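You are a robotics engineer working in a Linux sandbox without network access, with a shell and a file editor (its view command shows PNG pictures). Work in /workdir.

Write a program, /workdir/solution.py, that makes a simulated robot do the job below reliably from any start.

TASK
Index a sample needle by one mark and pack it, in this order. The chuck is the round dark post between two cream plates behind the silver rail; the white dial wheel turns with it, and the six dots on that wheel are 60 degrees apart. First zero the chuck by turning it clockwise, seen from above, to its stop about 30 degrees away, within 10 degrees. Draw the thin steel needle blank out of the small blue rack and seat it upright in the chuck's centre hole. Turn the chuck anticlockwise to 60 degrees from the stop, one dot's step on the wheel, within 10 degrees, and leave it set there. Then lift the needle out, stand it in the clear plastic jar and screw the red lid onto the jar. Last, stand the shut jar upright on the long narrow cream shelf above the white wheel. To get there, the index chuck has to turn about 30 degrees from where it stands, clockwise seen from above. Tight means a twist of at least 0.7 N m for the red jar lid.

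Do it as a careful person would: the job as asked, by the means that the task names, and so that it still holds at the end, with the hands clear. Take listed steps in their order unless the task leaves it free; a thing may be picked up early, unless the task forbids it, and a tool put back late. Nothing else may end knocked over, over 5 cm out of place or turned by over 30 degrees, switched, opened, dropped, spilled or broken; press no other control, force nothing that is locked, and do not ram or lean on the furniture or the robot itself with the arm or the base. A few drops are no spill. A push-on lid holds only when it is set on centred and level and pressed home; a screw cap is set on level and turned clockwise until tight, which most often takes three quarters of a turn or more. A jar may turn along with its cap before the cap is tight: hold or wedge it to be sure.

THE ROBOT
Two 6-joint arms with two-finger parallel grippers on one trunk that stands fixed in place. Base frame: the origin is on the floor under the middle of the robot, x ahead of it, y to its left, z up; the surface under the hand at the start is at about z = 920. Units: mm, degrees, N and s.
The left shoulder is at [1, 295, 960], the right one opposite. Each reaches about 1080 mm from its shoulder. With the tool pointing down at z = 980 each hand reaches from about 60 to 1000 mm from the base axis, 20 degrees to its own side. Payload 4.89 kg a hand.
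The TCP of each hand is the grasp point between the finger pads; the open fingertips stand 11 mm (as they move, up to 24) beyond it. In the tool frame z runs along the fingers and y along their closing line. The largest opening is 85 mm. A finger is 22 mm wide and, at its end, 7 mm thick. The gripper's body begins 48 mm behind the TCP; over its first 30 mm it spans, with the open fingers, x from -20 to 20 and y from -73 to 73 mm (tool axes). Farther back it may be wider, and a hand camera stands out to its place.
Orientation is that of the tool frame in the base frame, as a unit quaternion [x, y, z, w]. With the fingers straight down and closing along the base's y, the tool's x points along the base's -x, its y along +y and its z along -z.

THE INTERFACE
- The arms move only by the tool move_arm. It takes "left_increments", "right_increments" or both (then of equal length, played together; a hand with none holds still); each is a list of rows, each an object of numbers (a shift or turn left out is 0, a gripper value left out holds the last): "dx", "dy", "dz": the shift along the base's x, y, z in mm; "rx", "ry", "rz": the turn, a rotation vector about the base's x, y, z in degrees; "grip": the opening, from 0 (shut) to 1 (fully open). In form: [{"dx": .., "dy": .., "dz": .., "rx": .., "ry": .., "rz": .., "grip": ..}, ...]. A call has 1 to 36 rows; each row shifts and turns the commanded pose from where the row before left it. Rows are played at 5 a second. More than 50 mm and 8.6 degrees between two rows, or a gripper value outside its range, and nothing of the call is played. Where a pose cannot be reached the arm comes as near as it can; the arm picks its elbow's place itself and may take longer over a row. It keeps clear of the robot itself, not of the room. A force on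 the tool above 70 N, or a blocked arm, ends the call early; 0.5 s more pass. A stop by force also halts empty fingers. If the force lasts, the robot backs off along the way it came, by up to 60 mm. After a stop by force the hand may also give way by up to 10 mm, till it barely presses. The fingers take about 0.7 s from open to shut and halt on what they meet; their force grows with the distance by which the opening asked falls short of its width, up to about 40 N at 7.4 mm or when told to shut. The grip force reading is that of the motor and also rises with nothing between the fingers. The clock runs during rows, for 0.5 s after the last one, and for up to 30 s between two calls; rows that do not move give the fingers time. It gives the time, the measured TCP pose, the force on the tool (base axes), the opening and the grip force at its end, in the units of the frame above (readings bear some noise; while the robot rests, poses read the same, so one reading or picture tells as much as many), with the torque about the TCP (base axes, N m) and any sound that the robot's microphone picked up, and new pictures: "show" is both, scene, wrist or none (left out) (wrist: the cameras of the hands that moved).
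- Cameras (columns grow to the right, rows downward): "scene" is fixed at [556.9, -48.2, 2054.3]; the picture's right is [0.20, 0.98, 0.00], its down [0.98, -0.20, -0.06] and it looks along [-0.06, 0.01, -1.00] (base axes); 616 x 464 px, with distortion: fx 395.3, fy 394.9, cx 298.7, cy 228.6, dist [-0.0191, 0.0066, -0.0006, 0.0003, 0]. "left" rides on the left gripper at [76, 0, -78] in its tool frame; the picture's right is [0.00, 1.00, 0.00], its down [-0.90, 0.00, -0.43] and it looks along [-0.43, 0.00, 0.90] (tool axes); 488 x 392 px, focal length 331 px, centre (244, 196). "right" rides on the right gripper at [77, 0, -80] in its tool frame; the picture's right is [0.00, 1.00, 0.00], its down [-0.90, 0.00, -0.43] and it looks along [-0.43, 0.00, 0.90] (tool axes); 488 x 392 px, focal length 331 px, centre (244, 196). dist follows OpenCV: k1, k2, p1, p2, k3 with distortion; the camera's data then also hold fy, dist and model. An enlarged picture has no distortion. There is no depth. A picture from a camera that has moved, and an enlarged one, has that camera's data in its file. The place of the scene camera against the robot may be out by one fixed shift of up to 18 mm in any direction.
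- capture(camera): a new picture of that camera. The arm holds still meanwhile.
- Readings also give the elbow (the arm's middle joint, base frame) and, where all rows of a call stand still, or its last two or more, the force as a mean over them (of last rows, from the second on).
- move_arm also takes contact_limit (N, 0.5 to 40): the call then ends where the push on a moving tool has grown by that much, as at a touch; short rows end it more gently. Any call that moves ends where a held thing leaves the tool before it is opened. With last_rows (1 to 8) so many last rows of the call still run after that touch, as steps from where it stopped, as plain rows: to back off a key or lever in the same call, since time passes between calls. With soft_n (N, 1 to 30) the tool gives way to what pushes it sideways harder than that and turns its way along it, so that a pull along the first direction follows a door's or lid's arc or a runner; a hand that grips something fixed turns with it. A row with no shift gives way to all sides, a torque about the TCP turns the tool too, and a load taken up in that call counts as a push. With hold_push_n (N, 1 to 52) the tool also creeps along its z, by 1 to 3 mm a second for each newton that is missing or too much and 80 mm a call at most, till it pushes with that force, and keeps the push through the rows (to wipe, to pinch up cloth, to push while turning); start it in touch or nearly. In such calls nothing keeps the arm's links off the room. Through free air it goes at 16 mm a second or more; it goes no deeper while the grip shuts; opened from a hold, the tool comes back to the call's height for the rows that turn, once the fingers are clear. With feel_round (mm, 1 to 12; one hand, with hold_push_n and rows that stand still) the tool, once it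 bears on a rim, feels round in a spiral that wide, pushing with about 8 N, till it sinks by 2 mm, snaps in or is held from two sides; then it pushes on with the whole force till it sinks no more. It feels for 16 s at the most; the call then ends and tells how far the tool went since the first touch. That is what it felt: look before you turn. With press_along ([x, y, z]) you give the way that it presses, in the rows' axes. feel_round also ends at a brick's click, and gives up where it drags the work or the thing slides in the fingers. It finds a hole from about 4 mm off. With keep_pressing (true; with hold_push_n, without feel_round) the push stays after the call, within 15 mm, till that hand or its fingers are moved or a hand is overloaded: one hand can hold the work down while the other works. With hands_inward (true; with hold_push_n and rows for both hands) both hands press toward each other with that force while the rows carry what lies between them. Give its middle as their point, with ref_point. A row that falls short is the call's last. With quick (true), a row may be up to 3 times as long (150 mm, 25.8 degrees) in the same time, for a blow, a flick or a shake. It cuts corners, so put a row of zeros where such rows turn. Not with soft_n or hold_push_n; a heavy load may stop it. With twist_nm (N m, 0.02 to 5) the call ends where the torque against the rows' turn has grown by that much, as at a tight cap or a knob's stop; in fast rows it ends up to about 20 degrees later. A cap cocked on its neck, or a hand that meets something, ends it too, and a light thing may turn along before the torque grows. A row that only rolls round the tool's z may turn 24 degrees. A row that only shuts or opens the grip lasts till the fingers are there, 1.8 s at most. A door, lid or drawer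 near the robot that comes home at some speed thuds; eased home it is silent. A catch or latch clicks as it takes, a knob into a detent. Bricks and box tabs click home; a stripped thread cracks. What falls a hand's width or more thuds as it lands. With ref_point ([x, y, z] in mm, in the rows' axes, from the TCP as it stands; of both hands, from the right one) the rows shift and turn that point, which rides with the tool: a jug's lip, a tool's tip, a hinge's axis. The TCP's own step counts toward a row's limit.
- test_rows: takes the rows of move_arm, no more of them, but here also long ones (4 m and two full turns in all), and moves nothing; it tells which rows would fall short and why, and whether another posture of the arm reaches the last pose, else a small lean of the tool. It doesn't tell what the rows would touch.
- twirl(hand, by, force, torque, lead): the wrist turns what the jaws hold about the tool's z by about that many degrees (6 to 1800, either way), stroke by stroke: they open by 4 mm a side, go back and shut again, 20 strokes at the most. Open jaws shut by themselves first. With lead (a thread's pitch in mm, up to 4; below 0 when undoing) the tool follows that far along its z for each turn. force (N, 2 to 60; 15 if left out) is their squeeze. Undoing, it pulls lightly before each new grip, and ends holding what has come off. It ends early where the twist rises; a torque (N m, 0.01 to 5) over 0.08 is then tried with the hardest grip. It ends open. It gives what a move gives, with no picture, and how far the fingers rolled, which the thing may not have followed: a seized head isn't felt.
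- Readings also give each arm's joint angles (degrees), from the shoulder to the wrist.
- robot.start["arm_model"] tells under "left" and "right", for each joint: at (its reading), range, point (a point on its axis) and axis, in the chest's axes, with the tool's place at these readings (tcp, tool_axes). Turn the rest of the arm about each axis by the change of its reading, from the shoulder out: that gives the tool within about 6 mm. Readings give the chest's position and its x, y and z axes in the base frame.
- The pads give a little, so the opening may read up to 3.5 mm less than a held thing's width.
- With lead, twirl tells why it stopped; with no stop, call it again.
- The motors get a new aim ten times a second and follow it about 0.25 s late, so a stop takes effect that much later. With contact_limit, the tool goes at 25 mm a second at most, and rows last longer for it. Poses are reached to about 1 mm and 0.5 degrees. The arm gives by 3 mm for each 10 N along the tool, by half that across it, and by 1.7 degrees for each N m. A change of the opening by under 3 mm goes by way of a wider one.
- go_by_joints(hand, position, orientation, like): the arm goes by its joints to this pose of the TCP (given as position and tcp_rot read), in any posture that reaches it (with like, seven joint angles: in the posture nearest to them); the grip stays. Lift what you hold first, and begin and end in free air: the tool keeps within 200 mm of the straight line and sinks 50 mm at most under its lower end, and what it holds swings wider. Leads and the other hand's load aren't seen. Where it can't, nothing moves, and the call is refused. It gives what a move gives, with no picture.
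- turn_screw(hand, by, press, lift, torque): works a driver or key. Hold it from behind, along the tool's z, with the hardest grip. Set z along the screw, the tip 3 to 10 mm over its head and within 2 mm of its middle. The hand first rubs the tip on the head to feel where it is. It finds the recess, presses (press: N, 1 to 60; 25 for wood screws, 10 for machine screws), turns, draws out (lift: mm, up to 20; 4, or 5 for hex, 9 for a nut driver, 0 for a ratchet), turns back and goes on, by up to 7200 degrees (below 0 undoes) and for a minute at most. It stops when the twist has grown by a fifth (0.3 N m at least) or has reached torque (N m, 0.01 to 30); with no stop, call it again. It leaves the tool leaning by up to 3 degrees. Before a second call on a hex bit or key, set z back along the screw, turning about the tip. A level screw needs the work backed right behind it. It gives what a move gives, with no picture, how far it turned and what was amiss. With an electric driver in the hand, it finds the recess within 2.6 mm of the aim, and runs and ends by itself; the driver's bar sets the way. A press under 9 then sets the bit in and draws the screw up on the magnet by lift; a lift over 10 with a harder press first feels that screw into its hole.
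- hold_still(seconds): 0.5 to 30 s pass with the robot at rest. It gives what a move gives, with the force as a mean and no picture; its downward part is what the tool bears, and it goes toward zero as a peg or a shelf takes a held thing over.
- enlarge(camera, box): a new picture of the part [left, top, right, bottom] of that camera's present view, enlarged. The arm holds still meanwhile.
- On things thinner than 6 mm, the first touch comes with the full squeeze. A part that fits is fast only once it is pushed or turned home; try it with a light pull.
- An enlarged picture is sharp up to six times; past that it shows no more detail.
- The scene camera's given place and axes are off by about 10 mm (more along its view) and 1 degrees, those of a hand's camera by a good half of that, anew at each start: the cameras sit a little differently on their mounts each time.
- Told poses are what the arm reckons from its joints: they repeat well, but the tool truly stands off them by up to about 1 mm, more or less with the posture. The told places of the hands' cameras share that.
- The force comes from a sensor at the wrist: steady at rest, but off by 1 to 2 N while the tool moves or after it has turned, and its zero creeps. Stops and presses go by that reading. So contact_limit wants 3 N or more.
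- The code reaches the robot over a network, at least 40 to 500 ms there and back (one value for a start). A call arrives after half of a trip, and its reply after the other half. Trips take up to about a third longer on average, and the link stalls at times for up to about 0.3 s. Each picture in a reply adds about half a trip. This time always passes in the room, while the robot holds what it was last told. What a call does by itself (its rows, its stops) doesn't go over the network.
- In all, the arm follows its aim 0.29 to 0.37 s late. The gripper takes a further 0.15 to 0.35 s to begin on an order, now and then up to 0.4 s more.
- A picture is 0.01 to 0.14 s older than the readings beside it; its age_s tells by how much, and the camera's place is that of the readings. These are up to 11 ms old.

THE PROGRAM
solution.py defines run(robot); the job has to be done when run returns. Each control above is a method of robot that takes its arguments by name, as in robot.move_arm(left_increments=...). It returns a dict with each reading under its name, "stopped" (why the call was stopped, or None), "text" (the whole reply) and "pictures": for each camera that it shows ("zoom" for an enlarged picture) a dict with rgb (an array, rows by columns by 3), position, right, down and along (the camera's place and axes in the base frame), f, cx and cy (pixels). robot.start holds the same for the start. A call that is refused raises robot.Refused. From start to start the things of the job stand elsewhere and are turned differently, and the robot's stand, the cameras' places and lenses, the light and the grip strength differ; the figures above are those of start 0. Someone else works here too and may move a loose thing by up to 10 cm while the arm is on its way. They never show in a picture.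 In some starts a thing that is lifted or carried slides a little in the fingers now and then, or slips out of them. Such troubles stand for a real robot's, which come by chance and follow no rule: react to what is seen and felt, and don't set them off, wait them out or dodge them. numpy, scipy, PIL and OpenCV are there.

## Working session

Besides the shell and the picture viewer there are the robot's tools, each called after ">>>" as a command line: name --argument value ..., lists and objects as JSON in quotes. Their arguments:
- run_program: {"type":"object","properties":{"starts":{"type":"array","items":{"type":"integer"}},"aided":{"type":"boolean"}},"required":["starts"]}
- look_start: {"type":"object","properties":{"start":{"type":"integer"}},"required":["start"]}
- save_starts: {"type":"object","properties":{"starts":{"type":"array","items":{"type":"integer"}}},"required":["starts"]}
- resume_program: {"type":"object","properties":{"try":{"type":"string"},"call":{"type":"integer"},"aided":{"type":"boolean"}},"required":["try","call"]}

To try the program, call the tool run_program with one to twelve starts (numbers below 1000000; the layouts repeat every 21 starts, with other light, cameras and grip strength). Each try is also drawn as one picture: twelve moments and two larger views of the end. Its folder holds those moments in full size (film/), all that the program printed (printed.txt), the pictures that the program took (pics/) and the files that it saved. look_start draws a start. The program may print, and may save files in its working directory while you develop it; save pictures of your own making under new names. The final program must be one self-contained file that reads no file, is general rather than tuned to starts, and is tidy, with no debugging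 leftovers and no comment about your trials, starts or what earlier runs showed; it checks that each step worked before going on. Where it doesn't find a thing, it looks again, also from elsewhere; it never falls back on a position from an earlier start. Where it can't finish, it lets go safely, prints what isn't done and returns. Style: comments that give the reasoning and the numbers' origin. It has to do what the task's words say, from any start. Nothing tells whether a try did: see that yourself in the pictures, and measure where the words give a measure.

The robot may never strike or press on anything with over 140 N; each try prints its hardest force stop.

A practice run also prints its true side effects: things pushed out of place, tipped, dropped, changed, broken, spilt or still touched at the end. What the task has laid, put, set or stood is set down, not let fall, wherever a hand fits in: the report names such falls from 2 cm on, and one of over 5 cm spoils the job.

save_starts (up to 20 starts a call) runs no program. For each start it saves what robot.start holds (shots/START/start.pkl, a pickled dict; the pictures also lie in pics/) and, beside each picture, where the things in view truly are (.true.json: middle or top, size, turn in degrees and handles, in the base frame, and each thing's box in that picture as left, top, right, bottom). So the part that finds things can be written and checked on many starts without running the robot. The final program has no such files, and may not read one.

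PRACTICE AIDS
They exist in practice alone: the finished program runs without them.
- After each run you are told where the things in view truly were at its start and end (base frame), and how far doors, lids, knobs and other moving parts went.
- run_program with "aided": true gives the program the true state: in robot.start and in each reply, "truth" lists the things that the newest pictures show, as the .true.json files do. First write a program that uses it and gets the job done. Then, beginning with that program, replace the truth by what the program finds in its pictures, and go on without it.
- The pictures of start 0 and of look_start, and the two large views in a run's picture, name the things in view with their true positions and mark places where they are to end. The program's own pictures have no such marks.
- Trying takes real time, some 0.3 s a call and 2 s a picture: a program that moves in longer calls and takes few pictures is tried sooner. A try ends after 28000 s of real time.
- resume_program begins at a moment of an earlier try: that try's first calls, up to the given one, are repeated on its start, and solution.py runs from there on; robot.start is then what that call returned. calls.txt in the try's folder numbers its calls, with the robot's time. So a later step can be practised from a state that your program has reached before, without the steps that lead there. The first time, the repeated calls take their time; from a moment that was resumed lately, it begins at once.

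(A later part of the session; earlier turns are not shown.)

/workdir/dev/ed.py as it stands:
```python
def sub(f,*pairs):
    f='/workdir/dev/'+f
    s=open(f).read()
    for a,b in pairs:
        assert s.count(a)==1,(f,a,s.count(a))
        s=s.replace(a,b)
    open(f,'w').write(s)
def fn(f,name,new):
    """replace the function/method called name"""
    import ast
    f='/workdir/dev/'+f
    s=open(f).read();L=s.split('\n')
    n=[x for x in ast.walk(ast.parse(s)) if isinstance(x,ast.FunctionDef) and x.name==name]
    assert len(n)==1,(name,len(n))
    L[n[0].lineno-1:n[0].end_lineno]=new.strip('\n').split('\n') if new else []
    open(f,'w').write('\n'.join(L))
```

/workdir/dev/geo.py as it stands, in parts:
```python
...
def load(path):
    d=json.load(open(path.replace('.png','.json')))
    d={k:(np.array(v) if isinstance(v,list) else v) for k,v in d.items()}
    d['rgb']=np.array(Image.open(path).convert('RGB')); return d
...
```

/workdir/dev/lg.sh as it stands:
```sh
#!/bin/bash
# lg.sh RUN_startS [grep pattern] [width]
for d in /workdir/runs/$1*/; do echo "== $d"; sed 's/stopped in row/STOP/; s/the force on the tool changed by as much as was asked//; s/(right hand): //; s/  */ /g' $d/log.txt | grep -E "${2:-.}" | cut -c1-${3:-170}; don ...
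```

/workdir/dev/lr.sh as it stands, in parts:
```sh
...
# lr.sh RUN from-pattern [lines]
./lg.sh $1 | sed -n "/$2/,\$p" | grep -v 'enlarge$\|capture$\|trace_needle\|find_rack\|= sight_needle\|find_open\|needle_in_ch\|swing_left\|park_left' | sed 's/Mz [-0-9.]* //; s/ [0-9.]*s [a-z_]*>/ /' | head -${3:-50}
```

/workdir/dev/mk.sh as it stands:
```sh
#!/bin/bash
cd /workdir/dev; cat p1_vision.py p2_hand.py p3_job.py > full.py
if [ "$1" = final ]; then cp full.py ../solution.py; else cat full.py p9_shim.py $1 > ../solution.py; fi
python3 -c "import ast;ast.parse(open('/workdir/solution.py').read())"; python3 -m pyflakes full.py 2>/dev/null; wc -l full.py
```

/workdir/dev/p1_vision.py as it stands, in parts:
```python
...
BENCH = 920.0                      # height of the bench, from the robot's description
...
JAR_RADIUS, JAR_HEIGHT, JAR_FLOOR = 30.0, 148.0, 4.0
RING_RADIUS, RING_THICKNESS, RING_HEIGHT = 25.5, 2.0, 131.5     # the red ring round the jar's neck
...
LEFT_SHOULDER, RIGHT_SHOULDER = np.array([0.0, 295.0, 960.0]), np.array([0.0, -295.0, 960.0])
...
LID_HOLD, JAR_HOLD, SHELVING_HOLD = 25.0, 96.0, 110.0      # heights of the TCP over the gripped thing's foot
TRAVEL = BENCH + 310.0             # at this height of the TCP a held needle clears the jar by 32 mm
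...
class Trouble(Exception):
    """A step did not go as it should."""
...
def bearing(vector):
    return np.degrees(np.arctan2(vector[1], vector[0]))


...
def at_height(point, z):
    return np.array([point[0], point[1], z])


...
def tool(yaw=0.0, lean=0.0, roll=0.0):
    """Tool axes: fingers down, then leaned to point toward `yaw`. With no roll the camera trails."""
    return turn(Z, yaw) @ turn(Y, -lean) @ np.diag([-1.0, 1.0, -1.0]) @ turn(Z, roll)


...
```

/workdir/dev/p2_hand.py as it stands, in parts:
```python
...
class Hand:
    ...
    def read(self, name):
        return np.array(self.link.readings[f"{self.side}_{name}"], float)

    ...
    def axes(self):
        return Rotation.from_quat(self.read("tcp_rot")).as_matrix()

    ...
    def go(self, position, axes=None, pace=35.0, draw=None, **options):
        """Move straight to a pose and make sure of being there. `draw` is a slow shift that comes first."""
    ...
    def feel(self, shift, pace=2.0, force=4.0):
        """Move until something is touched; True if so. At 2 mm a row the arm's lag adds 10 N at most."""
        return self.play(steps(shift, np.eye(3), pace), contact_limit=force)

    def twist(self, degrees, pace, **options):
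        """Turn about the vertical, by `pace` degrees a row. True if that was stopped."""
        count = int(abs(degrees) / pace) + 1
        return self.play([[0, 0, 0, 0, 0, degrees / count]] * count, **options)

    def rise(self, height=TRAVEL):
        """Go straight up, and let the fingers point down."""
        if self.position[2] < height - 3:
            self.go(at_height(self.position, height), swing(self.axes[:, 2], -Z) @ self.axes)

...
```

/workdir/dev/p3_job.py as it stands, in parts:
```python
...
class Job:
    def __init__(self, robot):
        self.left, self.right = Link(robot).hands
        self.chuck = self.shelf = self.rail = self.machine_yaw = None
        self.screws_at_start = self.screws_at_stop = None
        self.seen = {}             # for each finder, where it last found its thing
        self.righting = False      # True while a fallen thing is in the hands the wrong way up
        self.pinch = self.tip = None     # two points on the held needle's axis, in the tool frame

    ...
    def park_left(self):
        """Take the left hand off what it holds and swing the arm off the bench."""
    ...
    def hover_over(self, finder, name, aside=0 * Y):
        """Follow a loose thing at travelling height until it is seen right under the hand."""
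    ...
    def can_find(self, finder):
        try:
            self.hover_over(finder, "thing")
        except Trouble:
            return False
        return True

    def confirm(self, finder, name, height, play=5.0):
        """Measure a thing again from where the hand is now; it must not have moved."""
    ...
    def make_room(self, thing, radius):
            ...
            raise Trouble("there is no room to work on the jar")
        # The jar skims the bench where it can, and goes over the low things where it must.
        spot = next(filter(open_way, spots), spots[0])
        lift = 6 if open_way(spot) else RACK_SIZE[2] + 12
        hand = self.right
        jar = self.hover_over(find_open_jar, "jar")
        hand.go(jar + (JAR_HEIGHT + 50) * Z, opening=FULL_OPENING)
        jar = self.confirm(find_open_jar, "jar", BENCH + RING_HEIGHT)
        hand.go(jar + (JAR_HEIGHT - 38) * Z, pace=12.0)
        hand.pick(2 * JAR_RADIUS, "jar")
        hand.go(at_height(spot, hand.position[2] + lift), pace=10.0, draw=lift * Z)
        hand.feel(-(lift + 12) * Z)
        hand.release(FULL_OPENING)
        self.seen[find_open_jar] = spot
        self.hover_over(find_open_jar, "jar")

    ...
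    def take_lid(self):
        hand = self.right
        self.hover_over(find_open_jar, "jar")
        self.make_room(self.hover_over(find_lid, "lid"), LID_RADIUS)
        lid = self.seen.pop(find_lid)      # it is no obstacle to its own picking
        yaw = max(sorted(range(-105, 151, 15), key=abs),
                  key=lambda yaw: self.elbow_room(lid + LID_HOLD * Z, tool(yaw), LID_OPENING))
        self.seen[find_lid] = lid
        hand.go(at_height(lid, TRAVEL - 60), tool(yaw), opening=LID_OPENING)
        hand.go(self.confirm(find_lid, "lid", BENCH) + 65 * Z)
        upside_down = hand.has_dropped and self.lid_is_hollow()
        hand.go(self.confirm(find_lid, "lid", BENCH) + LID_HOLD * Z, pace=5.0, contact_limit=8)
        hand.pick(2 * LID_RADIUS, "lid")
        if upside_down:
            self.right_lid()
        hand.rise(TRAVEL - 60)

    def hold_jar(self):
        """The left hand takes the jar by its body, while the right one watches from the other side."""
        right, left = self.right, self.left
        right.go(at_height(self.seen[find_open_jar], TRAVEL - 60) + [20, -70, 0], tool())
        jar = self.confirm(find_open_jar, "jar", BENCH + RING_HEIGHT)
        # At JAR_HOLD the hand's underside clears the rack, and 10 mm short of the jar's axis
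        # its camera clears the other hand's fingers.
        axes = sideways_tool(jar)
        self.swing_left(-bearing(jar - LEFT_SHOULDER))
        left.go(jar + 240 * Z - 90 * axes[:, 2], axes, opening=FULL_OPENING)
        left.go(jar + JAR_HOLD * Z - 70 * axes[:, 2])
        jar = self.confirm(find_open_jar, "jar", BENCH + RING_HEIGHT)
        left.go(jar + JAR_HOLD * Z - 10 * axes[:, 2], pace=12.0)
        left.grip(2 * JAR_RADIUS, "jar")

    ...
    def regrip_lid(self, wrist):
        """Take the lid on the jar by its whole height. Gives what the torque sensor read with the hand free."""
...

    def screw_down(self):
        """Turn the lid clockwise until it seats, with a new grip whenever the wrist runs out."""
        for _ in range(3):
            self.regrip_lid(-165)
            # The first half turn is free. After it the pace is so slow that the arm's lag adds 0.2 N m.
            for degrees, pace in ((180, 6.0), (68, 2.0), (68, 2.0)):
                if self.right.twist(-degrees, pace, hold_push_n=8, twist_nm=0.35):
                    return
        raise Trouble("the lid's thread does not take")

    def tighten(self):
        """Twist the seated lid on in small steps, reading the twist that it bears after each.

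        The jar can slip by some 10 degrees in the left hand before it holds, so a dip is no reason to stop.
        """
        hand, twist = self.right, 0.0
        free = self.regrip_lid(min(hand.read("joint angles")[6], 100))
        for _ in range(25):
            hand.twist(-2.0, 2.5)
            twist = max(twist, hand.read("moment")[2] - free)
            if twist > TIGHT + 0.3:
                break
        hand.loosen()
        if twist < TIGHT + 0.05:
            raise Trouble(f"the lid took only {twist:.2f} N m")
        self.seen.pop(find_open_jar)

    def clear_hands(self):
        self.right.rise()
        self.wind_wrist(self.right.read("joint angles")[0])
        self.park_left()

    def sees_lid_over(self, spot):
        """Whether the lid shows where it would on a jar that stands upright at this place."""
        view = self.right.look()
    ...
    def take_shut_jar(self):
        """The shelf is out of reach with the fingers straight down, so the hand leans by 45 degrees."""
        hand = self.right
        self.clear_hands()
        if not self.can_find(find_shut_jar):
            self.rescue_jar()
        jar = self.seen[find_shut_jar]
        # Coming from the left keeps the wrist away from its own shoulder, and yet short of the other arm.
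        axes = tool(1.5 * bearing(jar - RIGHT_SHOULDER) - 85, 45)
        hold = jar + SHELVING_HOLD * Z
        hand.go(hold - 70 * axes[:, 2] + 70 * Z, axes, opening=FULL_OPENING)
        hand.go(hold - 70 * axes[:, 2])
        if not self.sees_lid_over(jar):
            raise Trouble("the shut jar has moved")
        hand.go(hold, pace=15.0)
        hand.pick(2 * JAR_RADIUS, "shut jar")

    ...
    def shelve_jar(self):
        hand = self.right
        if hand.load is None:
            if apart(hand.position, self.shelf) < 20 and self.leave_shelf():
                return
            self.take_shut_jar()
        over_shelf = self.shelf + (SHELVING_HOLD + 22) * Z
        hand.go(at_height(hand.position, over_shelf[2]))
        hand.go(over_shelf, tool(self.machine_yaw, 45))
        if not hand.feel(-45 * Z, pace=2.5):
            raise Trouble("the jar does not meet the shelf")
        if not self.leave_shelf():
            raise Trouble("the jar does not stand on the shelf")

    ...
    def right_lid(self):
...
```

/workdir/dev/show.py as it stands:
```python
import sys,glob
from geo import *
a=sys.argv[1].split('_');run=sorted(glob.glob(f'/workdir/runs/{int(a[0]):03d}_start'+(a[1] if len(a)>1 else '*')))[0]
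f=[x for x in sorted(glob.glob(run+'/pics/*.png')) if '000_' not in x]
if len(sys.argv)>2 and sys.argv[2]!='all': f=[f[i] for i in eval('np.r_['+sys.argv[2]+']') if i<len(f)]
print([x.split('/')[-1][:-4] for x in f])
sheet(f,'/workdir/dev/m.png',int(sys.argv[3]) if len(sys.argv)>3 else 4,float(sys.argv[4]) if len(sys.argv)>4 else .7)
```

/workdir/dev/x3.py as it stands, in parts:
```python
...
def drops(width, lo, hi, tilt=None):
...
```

```bash
cd /workdir/runs && echo jar touchdown z; grep -H 'shelve_jar>feel' 0*/log.txt | sed -E 's/\/log.txt.*r \[ *[-0-9.]+ +[-0-9.]+ +([0-9.]+) *\].*/ \1/' | awk '{printf "%s:%d ", substr($1,10), $2-1188}'; echo; echo lid touchdown; grep -H -m1 'set_lid_on>feel' 0*/log.txt | sed -E 's/\/log.txt.*r \[ *[-0-9.]+ +[-0-9.]+ +([0-9.]+) *\].*/ \1/' | awk '{printf "%s:%d ", substr($1,10), $2-1093}'; echo; cd ../dev; python3 show.py 46_7 all 8 .3 | tr ',' '\n' | grep -n . | sed -n '30,50p' | tr '\n' ' '
```

```text
jar touchdown z
0:0 1:0 7:6 2100:0 2101:0 2105:0 2106:0 2107:2 2109:5 2113:0 2115:0 2108:0 4203:0 4204:0 4209:0 4210:1 4211:0 4214:0 4216:0 4217:0 4218:5 4219:0 6300:0 6301:1 6302:0 6305:0 6306:0 6307:0 6308:0 6311:0 6312:0 6313:0 6318:0 6320:1 1:0 2:0 5:0 6:0 7:0 1:0 2:0 4:0 5:0 6:0 7:22 
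lid touchdown
2108:0 4202:0 4203:-1 4204:0 4209:1 4210:0 4211:0 4214:0 4216:0 4217:0 4218:-1 4219:-5 4220:0 6300:-3 6301:-2 6302:0 6305:0 6306:0 6307:0 6308:0 6311:-1 6312:0 6313:0 6318:0 6320:0 1:-15 2:0 5:0 6:0 7:5 1:0 2:0 4:-1 5:0 6:0 7:-14 
30: '148_right' 31: '150_right' 32: '152_right' 33: '154_right' 34: '183_right' 35: '186_right' 36: '195_right' 37: '200_right' 38: '202_right' 39: '204_right' 40: '206_right' 41: '208_right' 42: '211_right' 43: '213_right' 44: '215_right' 45: '217_right' 46: '222_right' 47: '225_right' 48: '227_right' 49: '229_right' 50: '234_right' 
```

```bash
cd /workdir/dev && ./lg.sh 046_start7 . 150 | sed -n '/take_lid>grip/,/screw_down/p' | sed 's/Mz [-0-9.]* //' | grep -v 'find_open\|enlarge\| l \[' | head -32; grep -h 'shelve_jar r \[ 8[3-9]' ../runs/03[34]*/log.txt | cut -c1-220 | head -5
```

```text
48 82.5s take_lid>grip r [ 379.5 -148.9 945.4] F[-0.1 0.1 0.1] o50.8 j6 22 
49 85.0s set_lid_on>take_lid r [ 379. -148.5 1170. ] F[ 0.4 -0.5 -0.5] o50.2 j6 22 
50 87.3s set_lid_on>hold_jar r [ 498.5 -298.5 1169.7] F[0.8 0.6 0.4] o50.2 j6 -2 
58 108.6s wind_wrist>twist r [ 498.4 -298. 1169.6] F[ 5.8 -0.1 3.9] o50.2 j6 -165 
 TRUE red jar lid [ 498. -298. 1160. 0.] 85.0 in tool [-0.4 0.2 9.6]
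59 110.5s set_lid_on r [ 422. -211.5 1143.1] F[ 5.9 -1.5 4.4] o49.5 j6 -152 
 TRUE red jar lid [ 421. -211. 1140. 0.] 85.0 in tool [-1.1 -0.2 3.1]
61 112.9s set_lid_on r [ 490.9 -230.5 1111.2] F[ 5.4 -1.1 4.4] o49.5 j6 -156 
62 117.0s set_lid_on>feel r [ 490.4 -230.6 1078.4] F[ 1.1 -0.1 0.8] o49.5 j6 -156 STOP 17 
63 set_lid_on>find_lid_on_rim capture
 = find_lid_on_rim None
64 119.3s set_lid_on r [ 479.3 -227.9 1081.1] F[ 0.6 0.7 -0.4] o49.5 j6 -156 
65 121.8s set_lid_on>feel r [ 479.4 -228.5 1069.6] F[ 0. -0.3 1.1] o49.5 j6 -156 STOP 8 
66 124.1s set_lid_on>release r [ 479.4 -228.5 1069.7] F[-0.6 -0.5 0.4] o58.4 j6 -156 
67 125.6s wind_wrist>twist r [ 479.1 -228.1 1069.6] F[ 0.4 -0.7 -0.1] o58.4 j6 -165 
68 127.1s screw_down>regrip_lid r [ 479.1 -228. 1076. ] F[-0.2 -0.6 0.7] o58.4 j6 -165 
158 364.1s shelve_jar r [ 856.9 -22.4 1209.6] F[-5.9 3.4 1.5] Mz -0.36 o57.6 j6 16  
160 279.5s shelve_jar r [ 850.2 -26.6 1210.6] F[-4.8 -0.9 1.5] Mz 0.09 o59.7 j6 16  
```

```bash
cd /workdir/dev && cat lib.py; python3 - <<'EOF'
from PIL import Image
import glob
ims=[Image.open(sorted(f for f in glob.glob(f'/workdir/runs/{r}/pics/*_right.png') if '000_' not in f)[0]) for r in ('045_start2','046_start2')]
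m=Image.new('RGB',(976,392))
for i,im in enumerate(ims): m.paste(im,(488*i,0))
m.save('m.png')
EOF
python3 - <<'EOF'
import json,glob
for f in glob.glob('/workdir/shots/2/pics/*scene.true.json')+glob.glob('/workdir/shots/2/*scene.true.json'):
    d=json.load(open(f))
    for t in (d if isinstance(d,list) else d.get('things',d.get('truth'))):
        if 'shelf' in t['name'] or 'holder' in t['name']: print(t)
EOF
```

```text
import full as F,pickle,glob,re,json,sys
from geo import *
np.set_printoptions(precision=2,suppress=True,linewidth=200)
def views(d,pat):
    """(call number, View with the logged mount, seen, job attrs) for the picture calls whose log line matches"""
    L=open(d+'/log.txt').read().split('\n');s=pickle.load(open(d+'/state.pkl','rb'))
    calls=[l for l in L if re.match(r'\d+ .*(capture|enlarge)$',l)]
    f=[x for x in sorted(glob.glob(d+'/pics/*.png')) if '000_' not in x]
    out=[]
    for l,p in zip(calls,f):
        if re.search(pat,l):
            n=int(l.split()[0]);a,seen,hs=pickle.loads(s[n-1])
            out.append((n,F.View(load(p),hs[1]['mount']),seen,a))
    return out
runs=lambda p:sorted(glob.glob(f'/workdir/runs/{p}*'))
{'name': 'narrow feed shelf', 'top': [800.0, 10.0, 1078.0], 'size': [400.0, 80.0], 'yaw': -90.0}
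{'name': 'card holder', 'centre': [400.0, 345.0, 950.0], 'size': [96.0, 34.0, 60.0], 'yaw': -90.0, 'tilt': 0, 'foot_top_z': [920.0, 980.0], 'box': [338, 152, 374, 179]}
```

View /workdir/dev/m.png

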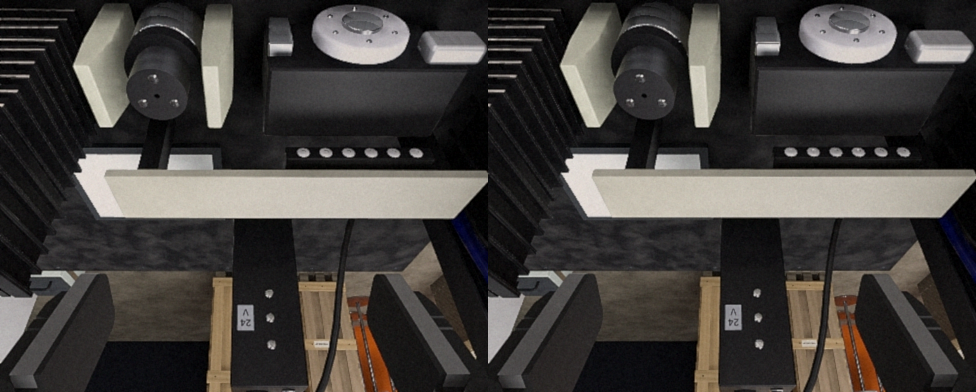

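```bash
cd /workdir/runs && for d in 03[34]_* 04[56]_*; do grep 'screw_down>twist' $d/log.txt | tail -1 | sed -E 's/.*r \[ *[-0-9.]+ +[-0-9.]+ +([0-9.]+) *\].* j6 ([-0-9]+).*/\1 \2/' | awk -v n=$(grep -c 'screw_down>twist' $d/log.txt) '{printf "%d/%d/%.1f ", n,$2+165,$1}'; done; echo; grep -l 'shelve_jar r \[ 8[3-9]' 0*/log.txt; grep -h TROUBLE 025_*/log.txt 033_*/log.txt 034_*/log.txt 035_*/log.txt | sort | uniq -c
```

```text
2/246/1073.8 3/255/1073.5 3/255/1073.4 3/255/1073.3 3/255/1073.2 2/247/1073.2 3/255/1073.2 3/255/1073.1 3/254/1073.2 3/255/1072.9 2/247/1073.4 3/255/1073.9 3/255/1073.3 3/257/1073.5 3/255/1073.8 3/255/1073.5 3/257/1073.5 2/247/1073.4 3/255/1076.8 3/255/1074.0 3/254/1074.2 3/254/1073.1 3/255/1073.8 3/255/1073.0 2/248/1073.2 3/255/1077.7 3/254/1073.6 3/259/1073.8 3/255/1073.3 3/255/1073.3 3/255/1073.9 3/255/1078.0 3/255/1073.2 2/247/1073.4 
033_start4218/log.txt
034_start6318/log.txt
      1 !!! TROUBLE the jar does not stand on the shelf
      2 !!! TROUBLE the jar is not to be seen
      1 !!! TROUBLE the left hand missed the needle
      6 !!! TROUBLE the lid is not to be seen on the jar's rim
      1 !!! TROUBLE the lid took only 0.74 N m
      1 !!! TROUBLE the needle does not meet the chuck
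      5 !!! TROUBLE the needle is not to be seen
      1 !!! TROUBLE the right hand can't reach [ 379. -150. 1230.]
      5 !!! TROUBLE the right hand met something on its way
      5 !!! TROUBLE the shut jar has moved
      2 !!! TROUBLE the shut jar is not to be seen
      1 !!! TROUBLE the thing is not to be seen
      1 !!! TROUBLE the views of the chuck don't agree
     13 !!! TROUBLE what the right hand held has slipped out
```

```bash
cd /workdir/dev && cat > e5.py <<'EOF'
from ed import *
sub('p3_job.py',
('''        right.go(at_height(self.seen[find_open_jar], TRAVEL - 60) + [20, -70, 0], tool())
        jar = self.confirm(find_open_jar, "jar", BENCH + RING_HEIGHT)
''','''        self.park_left()
        jar = self.hover_over(find_open_jar, "jar", aside=20 * X - 70 * Y)
        right.go(at_height(right.position, TRAVEL - 60))
'''),
('''        left.go(jar + JAR_HOLD * Z - 70 * axes[:, 2])
        jar = self.confirm(find_open_jar, "jar", BENCH + RING_HEIGHT)
        left.go(jar + JAR_HOLD * Z - 10 * axes[:, 2], pace=12.0)
''','''        for short in (70, 10):
            jar = self.confirm(find_open_jar, "jar", BENCH + RING_HEIGHT)
            left.go(jar + JAR_HOLD * Z - short * axes[:, 2], pace=12.0, contact_limit=8)
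'''),
('''        hand.go(hold - 70 * axes[:, 2])
''','''        hand.go(hold - 70 * axes[:, 2], pace=12.0, contact_limit=8)
'''),
('''"lid", BENCH) + 65 * Z)''','''"lid", BENCH) + 65 * Z, pace=12.0, contact_limit=8)'''),
('''(JAR_HEIGHT - 38) * Z, pace=12.0)''','''(JAR_HEIGHT - 38) * Z, pace=12.0, contact_limit=8)'''),
('''            self.right_lid()
        hand.rise(TRAVEL - 60)
''','''            self.right_lid()
'''),
('''        self.seen.pop(find_open_jar)
''',''),
('''        over_shelf = self.shelf + (SHELVING_HOLD + 22) * Z
        hand.go(at_height(hand.position, over_shelf[2]))
        hand.go(over_shelf, tool(self.machine_yaw, 45))
        if not hand.feel(-45 * Z, pace=2.5):
''','''        # The jar can slide down by 35 mm and still be held, so it is carried 40 mm over the shelf.
        # Pointing straight away from its shoulder, the hand reaches farthest.
        over_shelf = self.shelf + (SHELVING_HOLD + 40) * Z
        hand.go(at_height(hand.position, over_shelf[2]))
        hand.go(over_shelf, tool(bearing(self.shelf - RIGHT_SHOULDER), 45))
        if not hand.feel(-70 * Z, pace=3.0):
'''),
('''        self.pinch = self.tip = None ''','''        self.lid_turn = 0.0        # how far the lid has been turned on the jar
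        self.pinch = self.tip = None '''),
('''            except Trouble:
                if not remaining:
                    raise
''','''            except (Trouble, ValueError) as trouble:      # the latter from a fit that had nothing to go on
                if not remaining:
                    raise Trouble(trouble) from None
'''))
fn('p3_job.py','screw_down','''
    def screw_down(self):
        """Turn the lid clockwise until it seats, with a new grip whenever the wrist runs out."""
        hand = self.right
        for _ in range(3):
            self.regrip_lid(-165)
            # The thread is about 250 degrees long. Near its end the pace is so slow that the arm's lag adds 0.2 N m.
            stopped = any(hand.twist(-degrees, pace, hold_push_n=8, twist_nm=0.35)
                          for degrees, pace in ((180, 6.0), (68, 2.0), (68, 2.0)))
            turned = hand.read("joint angles")[6] + 165
            if stopped and self.lid_turn + turned < 150:
                hand.twist(turned, 6.0)
                raise Trouble("the lid binds before it is down")
            self.lid_turn += turned
            if stopped:
                return
        raise Trouble("the lid's thread does not take")
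''')
EOF
python3 e5.py && ./mk.sh
```

```text
1410 full.py
```

>>> run_program --starts '[3,4203,2108,2112,2005,4218,6318]' --aided true

```text
start 3: the program ran to its end; ended at 333 s after 178 calls; force stops 0; side effects: none; picture: runs/047_start3/film.png
truly, at the start (base frame, mm): index chuck middle [685.0, -183.0, 1006.0], turned to 30.0 degrees (shut 0.0, open 240.0); needle blank middle [415.0, 98.0, 986.0], turned -90.0 degrees; index chuck bore top [685.0, -183.0, 1000.0], turned -60.0 degrees; needle jar middle [334.0, -26.0, 994.0], turned 120.0 degrees; narrow feed shelf top [800.0, -40.0, 1078.0], turned -90.0 degrees; needle pallet middle [711.0, -372.0, 1196.0], turned -90.0 degrees; needle pallet middle [710.0, -371.0, 1176.0], turned -91.0 degrees; blue needle rack middle [449.0, 100.0, 942.0], turned 0.0 degrees; red jar lid middle [380.0, -200.0, 927.0], turned -90.0 degrees; needle pallet middle [711.0, -373.0, 1155.0], turned -90.0 degrees; needle pallet middle [710.0, -372.0, 1135.0], turned -90.0 degrees; needle pallet middle [711.0, -371.0, 1114.0], turned -91.0 degrees; needle pallet middle [710.0, -373.0, 1094.0], turned -90.0 degrees; needle pallet middle [711.0, -372.0, 1073.0], turned -90.0 degrees; needle pallet middle [710.0, -371.0, 1053.0], turned -91.0 degrees; banded card pack middle [402.0, 295.0, 957.0], turned -90.0 degrees
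truly, at the end (base frame, mm): index chuck middle [685.0, -183.0, 1006.0], turned to 61.1 degrees (shut 0.0, open 240.0); needle blank middle [791.0, -36.0, 1141.0], turned -26.0 degrees; index chuck bore top [685.0, -183.0, 1000.0], turned -29.0 degrees; needle jar middle [799.0, -29.0, 1152.0], turned 155.0 degrees; narrow feed shelf top [800.0, -40.0, 1078.0], turned -90.0 degrees; blue needle rack middle [450.0, 99.0, 942.0], turned 1.0 degrees; banded card pack middle [402.0, 295.0, 957.0], turned -90.0 degrees; red jar lid middle [799.0, -29.0, 1222.0], turned -128.0 degrees; white index wheel middle [654.0, 18.0, 975.0], turned to 61.1 degrees (shut 0.0, open 240.0); card holder middle [400.0, 295.0, 950.0], turned -90.0 degrees
truly, parts that move: index chuck turns from 0 (shut) to 240 (open) degrees: 30 at the start, 0.4 to 61.1 on the way, 61.1 at the end; white index wheel turns from 0 (shut) to 240 (open) degrees: 30 at the start, 0.4 to 61.1 on the way, 61.1 at the end

start 4203: the program ran to its end; ended at 525 s after 280 calls; force stops 0; side effects: blank was dropped, not set down; picture: runs/047_start4203/film.png
truly, at the start (base frame, mm): index chuck middle [685.0, -183.0, 1006.0], turned to 30.0 degrees (shut 0.0, open 240.0); needle blank middle [415.0, 98.0, 986.0], turned -90.0 degrees; index chuck bore top [685.0, -183.0, 1000.0], turned -60.0 degrees; needle jar middle [334.0, -26.0, 994.0], turned 120.0 degrees; narrow feed shelf top [800.0, -40.0, 1078.0], turned -90.0 degrees; needle pallet middle [711.0, -372.0, 1196.0], turned -90.0 degrees; needle pallet middle [710.0, -371.0, 1176.0], turned -91.0 degrees; red jar lid middle [380.0, -200.0, 927.0], turned -90.0 degrees; needle pallet middle [711.0, -373.0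, 1155.0], turned -90.0 degrees; needle pallet middle [710.0, -372.0, 1135.0], turned -90.0 degrees; needle pallet middle [711.0, -371.0, 1114.0], turned -91.0 degrees; blue needle rack middle [449.0, 100.0, 942.0], turned 0.0 degrees; needle pallet middle [710.0, -373.0, 1094.0], turned -90.0 degrees; needle pallet middle [711.0, -372.0, 1073.0], turned -90.0 degrees; needle pallet middle [710.0, -371.0, 1053.0], turned -91.0 degrees; banded card pack middle [402.0, 295.0, 957.0], turned -90.0 degrees
truly, at the end (base frame, mm): index chuck middle [685.0, -183.0, 1006.0], turned to 61.2 degrees (shut 0.0, open 240.0); needle blank middle [163.0, -32.0, 48.0], turned -17.0 degrees; index chuck bore top [685.0, -183.0, 1000.0], turned -29.0 degrees; needle jar middle [334.0, -26.0, 994.0], turned 120.0 degrees; narrow feed shelf top [800.0, -40.0, 1078.0], turned -90.0 degrees; blue needle rack middle [449.0, 100.0, 942.0], turned 0.0 degrees; white index wheel middle [654.0, 18.0, 975.0], turned to 61.2 degrees (shut 0.0, open 240.0); red jar lid middle [380.0, -200.0, 927.0], turned -90.0 degrees; needle pallet middle [711.0, -372.0, 1196.0], turned -90.0 degrees; needle pallet middle [710.0, -371.0, 1176.0], turned -91.0 degrees; needle pallet middle [711.0, -373.0, 1155.0], turned -90.0 degrees; needle pallet middle [710.0, -372.0, 1135.0], turned -90.0 degrees; banded card pack middle [402.0, 295.0, 957.0], turned -90.0 degrees; needle pallet middle [711.0, -371.0, 1114.0], turned -91.0 degrees; needle pallet middle [710.0, -373.0, 1094.0], turned -90.0 degrees; card holder middle [400.0, 295.0, 950.0], turned -90.0 degrees
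truly, parts that move: index chuck turns from 0 (shut) to 240 (open) degrees: 30 at the start, 0.3 to 61.2 on the way, 61.2 at the end; white index wheel turns from 0 (shut) to 240 (open) degrees: 30 at the start, 0.3 to 61.2 on the way, 61.2 at the end
Stopped: the needle is not to be seen. Not done: standing the needle in the jar; setting the lid on the jar; screwing the lid down; tightening the lid; standing the jar on the shelf

start 2108: the program ran to its end; ended at 356 s after 191 calls; force stops 0; side effects: none; picture: runs/047_start2108/film.png
truly, at the start (base frame, mm): index chuck middle [685.0, -133.0, 1006.0], turned to 30.0 degrees (shut 0.0, open 240.0); needle blank middle [401.0, 148.0, 986.0], turned -90.0 degrees; index chuck bore top [685.0, -133.0, 1000.0], turned -60.0 degrees; needle jar middle [460.0, 18.0, 994.0], turned 148.0 degrees; narrow feed shelf top [800.0, 10.0, 1078.0], turned -90.0 degrees; blue needle rack middle [435.0, 150.0, 942.0], turned 0.0 degrees; banded card pack middle [402.0, 345.0, 957.0], turned -90.0 degrees; card holder middle [400.0, 345.0, 950.0], turned -90.0 degrees; red jar lid middle [380.0, -150.0, 927.0], turned -90.0 degrees; needle pallet middle [711.0, -322.0, 1196.0], turned -90.0 degrees; white index wheel middle [654.0, 68.0, 975.0], turned to 30.0 degrees (shut 0.0, open 240.0); needle pallet middle [710.0, -321.0, 1176.0], turned -91.0 degrees; needle pallet middle [711.0, -323.0, 1155.0], turned -90.0 degrees; needle pallet middle [710.0, -322.0, 1135.0], turned -90.0 degrees
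truly, at the end (base frame, mm): index chuck middle [685.0, -133.0, 1006.0], turned to 59.4 degrees (shut 0.0, open 240.0); needle blank middle [797.0, 12.0, 1141.0], turned -5.0 degrees; index chuck bore top [685.0, -133.0, 1000.0], turned -31.0 degrees; needle jar middle [800.0, 22.0, 1152.0], turned -154.0 degrees; narrow feed shelf top [800.0, 10.0, 1078.0], turned -90.0 degrees; blue needle rack middle [435.0, 149.0, 942.0], turned 0.0 degrees; banded card pack middle [402.0, 345.0, 957.0], turned -90.0 degrees; card holder middle [400.0, 345.0, 950.0], turned -90.0 degrees; red jar lid middle [800.0, 22.0, 1222.0], turned -99.0 degrees; white index wheel middle [654.0, 68.0, 975.0], turned to 59.4 degrees (shut 0.0, open 240.0)
truly, parts that move: index chuck turns from 0 (shut) to 240 (open) degrees: 30 at the start, 0.1 to 59.4 on the way, 59.4 at the end; white index wheel turns from 0 (shut) to 240 (open) degrees: 30 at the start, 0.1 to 59.4 on the way, 59.4 at the end

start 2112: the program ran to its end; ended at 371 s after 187 calls; force stops 0; side effects: none; picture: runs/047_start2112/film.png
truly, at the start (base frame, mm): index chuck middle [685.0, -133.0, 1006.0], turned to 30.0 degrees (shut 0.0, open 240.0); needle blank middle [366.0, 111.0, 986.0], turned -90.0 degrees; index chuck bore top [685.0, -133.0, 1000.0], turned -60.0 degrees; needle jar middle [441.0, 9.0, 994.0], turned -31.0 degrees; narrow feed shelf top [800.0, 10.0, 1078.0], turned -90.0 degrees; blue needle rack middle [400.0, 113.0, 942.0], turned 0.0 degrees; red jar lid middle [380.0, -150.0, 927.0], turned -90.0 degrees; white index wheel middle [654.0, 68.0, 975.0], turned to 30.0 degrees (shut 0.0, open 240.0); banded card pack middle [402.0, 345.0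, 957.0], turned -90.0 degrees; needle pallet middle [711.0, -322.0, 1196.0], turned -90.0 degrees; needle pallet middle [710.0, -321.0, 1176.0], turned -91.0 degrees; card holder middle [400.0, 345.0, 950.0], turned -90.0 degrees; needle pallet middle [711.0, -323.0, 1155.0], turned -90.0 degrees; needle pallet middle [710.0, -322.0, 1135.0], turned -90.0 degrees; needle pallet middle [711.0, -321.0, 1114.0], turned -91.0 degrees
truly, at the end (base frame, mm): index chuck middle [685.0, -133.0, 1006.0], turned to 60.2 degrees (shut 0.0, open 240.0); needle blank middle [813.0, 22.0, 1141.0], turned 96.0 degrees; index chuck bore top [685.0, -133.0, 1000.0], turned -30.0 degrees; needle jar middle [802.0, 23.0, 1152.0], turned 23.0 degrees; narrow feed shelf top [800.0, 10.0, 1078.0], turned -90.0 degrees; blue needle rack middle [401.0, 113.0, 942.0], turned 0.0 degrees; banded card pack middle [402.0, 345.0, 957.0], turned -90.0 degrees; card holder middle [400.0, 345.0, 950.0], turned -90.0 degrees; red jar lid middle [802.0, 23.0, 1222.0], turned -91.0 degrees; white index wheel middle [654.0, 68.0, 975.0], turned to 60.2 degrees (shut 0.0, open 240.0)
truly, parts that move: index chuck turns from 0 (shut) to 240 (open) degrees: 30 at the start, 0.1 to 60.2 on the way, 60.2 at the end; white index wheel turns from 0 (shut) to 240 (open) degrees: 30 at the start, 0.1 to 60.2 on the way, 60.2 at the end

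start 2005: the program ran to its end; ended at 366 s after 172 calls; force stops 0; side effects: none; picture: runs/047_start2005/film.png
truly, at the start (base frame, mm): index chuck middle [685.0, -133.0, 1006.0], turned to 30.0 degrees (shut 0.0, open 240.0); needle blank middle [366.0, 206.0, 986.0], turned -90.0 degrees; index chuck bore top [685.0, -133.0, 1000.0], turned -60.0 degrees; needle jar middle [433.0, 55.0, 994.0], turned 176.0 degrees; narrow feed shelf top [800.0, 10.0, 1078.0], turned -90.0 degrees; blue needle rack middle [400.0, 208.0, 942.0], turned 0.0 degrees; red jar lid middle [380.0, -150.0, 927.0], turned -90.0 degrees; banded card pack middle [402.0, 345.0, 957.0], turned -90.0 degrees; card holder middle [400.0, 345.0, 950.0], turned -90.0 degrees; needle pallet middle [711.0, -322.0, 1196.0], turned -90.0 degrees; needle pallet middle [710.0, -321.0, 1176.0], turned -90.0 degrees; needle pallet middle [711.0, -323.0, 1155.0], turned -89.0 degrees; needle pallet middle [710.0, -322.0, 1135.0], turned -90.0 degrees; needle pallet middle [711.0, -321.0, 1114.0], turned -91.0 degrees; white index wheel middle [654.0, 68.0, 975.0], turned to 30.0 degrees (shut 0.0, open 240.0); needle pallet middle [710.0, -323.0, 1094.0], turned -90.0 degrees
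truly, at the end (base frame, mm): index chuck middle [685.0, -133.0, 1006.0], turned to 60.4 degrees (shut 0.0, open 240.0); needle blank middle [809.0, 34.0, 1141.0], turned -17.0 degrees; index chuck bore top [685.0, -133.0, 1000.0], turned -30.0 degrees; needle jar middle [801.0, 25.0, 1152.0], turned -136.0 degrees; narrow feed shelf top [800.0, 10.0, 1078.0], turned -90.0 degrees; banded card pack middle [402.0, 345.0, 957.0], turned -90.0 degrees; card holder middle [400.0, 345.0, 950.0], turned -90.0 degrees; blue needle rack middle [400.0, 208.0, 942.0], turned 0.0 degrees; red jar lid middle [801.0, 25.0, 1222.0], turned -95.0 degrees; white index wheel middle [654.0, 68.0, 975.0], turned to 60.4 degrees (shut 0.0, open 240.0)
truly, parts that move: index chuck turns from 0 (shut) to 240 (open) degrees: 30 at the start, 0.1 to 60.4 on the way, 60.4 at the end; white index wheel turns from 0 (shut) to 240 (open) degrees: 30 at the start, 0.1 to 60.4 on the way, 60.4 at the end

start 4218: the program ran to its end; ended at 492 s after 211 calls; force stops 0; side effects: none; picture: runs/047_start4218/film.png
truly, at the start (base frame, mm): index chuck middle [735.0, -183.0, 1006.0], turned to 30.0 degrees (shut 0.0, open 240.0); needle blank middle [416.0, 174.0, 986.0], turned -90.0 degrees; index chuck bore top [735.0, -183.0, 1000.0], turned -60.0 degrees; needle jar middle [399.0, 15.0, 994.0], turned 65.0 degrees; narrow feed shelf top [850.0, -40.0, 1078.0], turned -90.0 degrees; blue needle rack middle [450.0, 176.0, 942.0], turned 0.0 degrees; red jar lid middle [430.0, -200.0, 927.0], turned -90.0 degrees; banded card pack middle [452.0, 295.0, 957.0], turned -90.0 degrees; needle pallet middle [761.0, -372.0, 1196.0], turned -90.0 degrees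; needle pallet middle [760.0, -371.0, 1176.0], turned -90.0 degrees; card holder middle [450.0, 295.0, 950.0], turned -90.0 degrees; needle pallet middle [761.0, -373.0, 1155.0], turned -89.0 degrees; needle pallet middle [760.0, -372.0, 1135.0], turned -90.0 degrees; needle pallet middle [761.0, -371.0, 1114.0], turned -91.0 degrees; needle pallet middle [760.0, -373.0, 1094.0], turned -90.0 degrees; needle pallet middle [761.0, -372.0, 1073.0], turned -90.0 degrees
truly, at the end (base frame, mm): index chuck middle [735.0, -183.0, 1006.0], turned to 61.4 degrees (shut 0.0, open 240.0); needle blank middle [839.0, -30.0, 1141.0], turned -16.0 degrees; index chuck bore top [735.0, -183.0, 1000.0], turned -29.0 degrees; needle jar middle [849.0, -26.0, 1152.0], turned 113.0 degrees; narrow feed shelf top [850.0, -40.0, 1078.0], turned -90.0 degrees; blue needle rack middle [452.0, 174.0, 942.0], turned 1.0 degrees; banded card pack middle [452.0, 295.0, 957.0], turned -90.0 degrees
truly, parts that move: index chuck turns from 0 (shut) to 240 (open) degrees: 30 at the start, 0.2 to 61.4 on the way, 61.4 at the end; white index wheel turns from 0 (shut) to 240 (open) degrees: 30 at the start, 0.2 to 61.4 on the way, 61.4 at the end

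start 6318: the program ran to its end; ended at 320 s after 173 calls; force stops 0; side effects: none; picture: runs/047_start6318/film.png
truly, at the start (base frame, mm): index chuck middle [735.0, -183.0, 1006.0], turned to 30.0 degrees (shut 0.0, open 240.0); needle blank middle [416.0, 174.0, 986.0], turned -90.0 degrees; index chuck bore top [735.0, -183.0, 1000.0], turned -60.0 degrees; needle jar middle [399.0, 15.0, 994.0], turned 65.0 degrees; narrow feed shelf top [850.0, -40.0, 1078.0], turned -90.0 degrees; red jar lid middle [430.0, -200.0, 927.0], turned -90.0 degrees; blue needle rack middle [450.0, 176.0, 942.0], turned 0.0 degrees; banded card pack middle [452.0, 295.0, 957.0], turned -90.0 degrees; needle pallet middle [761.0, -372.0, 1196.0], turned -90.0 degrees; needle pallet middle [760.0, -371.0, 1176.0], turned -90.0 degrees; card holder middle [450.0, 295.0, 950.0], turned -90.0 degrees; needle pallet middle [761.0, -373.0, 1155.0], turned -89.0 degrees; needle pallet middle [760.0, -372.0, 1135.0], turned -90.0 degrees; needle pallet middle [761.0, -371.0, 1114.0], turned -91.0 degrees; needle pallet middle [760.0, -373.0, 1094.0], turned -90.0 degrees; needle pallet middle [761.0, -372.0, 1073.0], turned -90.0 degrees
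truly, at the end (base frame, mm): index chuck middle [735.0, -183.0, 1006.0], turned to 59.4 degrees (shut 0.0, open 240.0); needle blank middle [859.0, -18.0, 1141.0], turned -20.0 degrees; index chuck bore top [735.0, -183.0, 1000.0], turned -31.0 degrees; needle jar middle [851.0, -26.0, 1152.0], turned 106.0 degrees; blue needle rack middle [451.0, 175.0, 942.0], turned 1.0 degrees; banded card pack middle [452.0, 295.0, 957.0], turned -90.0 degrees
truly, parts that move: index chuck turns from 0 (shut) to 240 (open) degrees: 30 at the start, 0.2 to 59.4 on the way, 59.4 at the end; white index wheel turns from 0 (shut) to 240 (open) degrees: 30 at the start, 0.2 to 59.4 on the way, 59.4 at the end
```

```bash
cd /workdir/dev && ./lg.sh 047 'TROUBLE|held thing|out of reach' 150 | sed 's/F\[.*Mz [-0-9.]* //' | uniq -c; ./lg.sh 047_start4203 . 150 | sed 's/Mz [-0-9.]* //' | grep -B14 -A3 -m1 'held thing'; for s in 3 2108 2112 2005 4218 4203; do ./lg.sh 047_start$s 'TRUE needle blank.*in tool' | sed -E 's/.*(1[0-9]{3}\. +[0-9]+\.\]).*in tool/\1/' | grep -E '\[ ?-?[0-3]\.[0-9]? +-?[0-3]\.[0-9]? ' | grep -v TRUE | tr '\n' ' '; echo; done
```

```text
      1 == /workdir/runs/047_start2005/
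      1 == /workdir/runs/047_start2108/
      1 46 76.1s seat_needle>draw_needle r [ 404.4 143.4 1111.3] o0.0 j6 1 STOP 8 the held thing left the tool 
      1 !!! TROUBLE what the right hand held has slipped out
      1 == /workdir/runs/047_start2112/
      1 84 155.9s stand_needle_in_jar>draw_needle r [ 679.9 -131. 1178.9] o0.0 j6 29 STOP 8 the held thing left the tool 
      1 !!! TROUBLE what the right hand held has slipped out
      1 166 322.9s tighten>release r [ 441.3 9.6 1075.8] o59.1 j6 97 {'right hand out of reach, approached as far as the arm can': "
      1 == /workdir/runs/047_start3/
      1 == /workdir/runs/047_start4203/
      1 !!! TROUBLE what the right hand held has slipped out
      8 !!! TROUBLE the needle is not to be seen
      1 == /workdir/runs/047_start4218/
      1 85 188.4s stand_needle_in_jar>draw_needle r [ 737.5 -190.4 1172.2] o0.0 j6 22 STOP 7 the held thing left the tool 
      1 !!! TROUBLE what the right hand held has slipped out
      1 95 209.6s stand_needle_in_jar>draw_needle r [ 714.5 -192.1 1190.5] o0.0 j6 22 STOP 10 the held thing left the tool 
      1 !!! TROUBLE what the right hand held has slipped out
      1 107 234.5s stand_needle_in_jar>draw_needle r [ 737.5 -184.3 1179.5] o0.0 j6 23 STOP 8 the held thing left the tool 
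      1 !!! TROUBLE what the right hand held has slipped out
      1 == /workdir/runs/047_start6318/
      1 152 275.4s tighten>release r [ 401.8 17. 1076.3] o59.1 j6 100 {'right hand out of reach, approached as far as the arm can': "
1059. 2.] [ 1.5 -1.1 56.1] 


1059. 0.] [ 0.2 1.2 70.6] 
1059. 2.] [ 3.9 -0.6 56.5] 
1059. 2.] [-1.7 -0.1 55.6] 
```

```bash
cd /workdir/dev && ./lg.sh 047_start4203 . 170 | sed 's/Mz [-0-9.]* //' | grep -B16 -A1 -m1 'slipped'; grep -h 'out of reach' ../runs/047_start2112/log.txt | cut -c100-420
```

```text
78 needle_in_chuck>sight_needle enlarge
 trace_needle ([ 686.6 -184.4 1043. ] [ 688.2 -184.7 1107. ] 0.38) 
79 152.7s needle_in_chuck>sight_needle r [ 684.8 -184.5 1184.3] F[-0.1 -0.5 -1.1] o24.0 j6 24 
80 needle_in_chuck>sight_needle enlarge
 trace_needle ([ 685.1 -183.4 1043. ] [ 685.7 -181.6 1107. ] 0.52) 
 = sight_needle ([ 686.6 -183.8 1039. ] [0. 0. 1.])
81 154.8s stand_needle_in_jar>draw_needle r [ 689.2 -181. 1149. ] F[-0.6 -0.4 -1. ] o24.0 j6 25 
82 stand_needle_in_jar>draw_needle enlarge
 trace_needle ([ 686.6 -184. 1043. ] [ 688.4 -182.1 1107. ] 0.58) 
83 157.5s draw_needle>pinch_needle r [ 689.1 -182.4 1129.3] F[-0.3 0.1 0.1] o24.0 j6 24 
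84 159.6s pinch_needle>grip r [ 689.1 -182.3 1129.3] F[-0.3 0.3 0.1] o3.1 j6 24 
85 163.6s stand_needle_in_jar>draw_needle r [ 468.5 -183.8 1230.5] F[ 0.4 -0.3 0.3] o3.1 j6 29 
86 165.7s stand_needle_in_jar>hover_over r [ 334.4 -82.3 1229.7] F[ 0.7 -0.7 0.3] o0.0 j6 33 {'heard': 'thud'}
 TRUE needle blank [210. 10. 817. 85.] -124.0 
87 167.8s hover_over>release r [ 334.3 -82.2 1229.8] F[0.5 0.1 0.1] o7.9 j6 33 {'heard': 'thud'}
 TRUE needle blank [163. -32. 48. 90.] -17.0 
!!! TROUBLE what the right hand held has slipped out
88 171.1s stand_needle_in_jar>needle_in_chuck r [ 685.3 -184.7 1229. ] F[ 0.4 -0.3 0.4] o7.9 j6 9 
d out of reach, approached as far as the arm can': "row 1 (row 1: the arm can't take that pose from this posture; short by 0.0 mm and 3.0 degrees)"}
```

```bash
cd /workdir/dev && cat xd.py > x3.py && cat >> x3.py <<'EOF'
SKIP=('zero_chuck','index_chuck','set_lid_on','screw_down','tighten','shelve_jar')
drops(3.0, *_rnd.choice([(100,680),(850,1250)]))
EOF
./mk.sh x3.py
```

```text
1410 full.py
```

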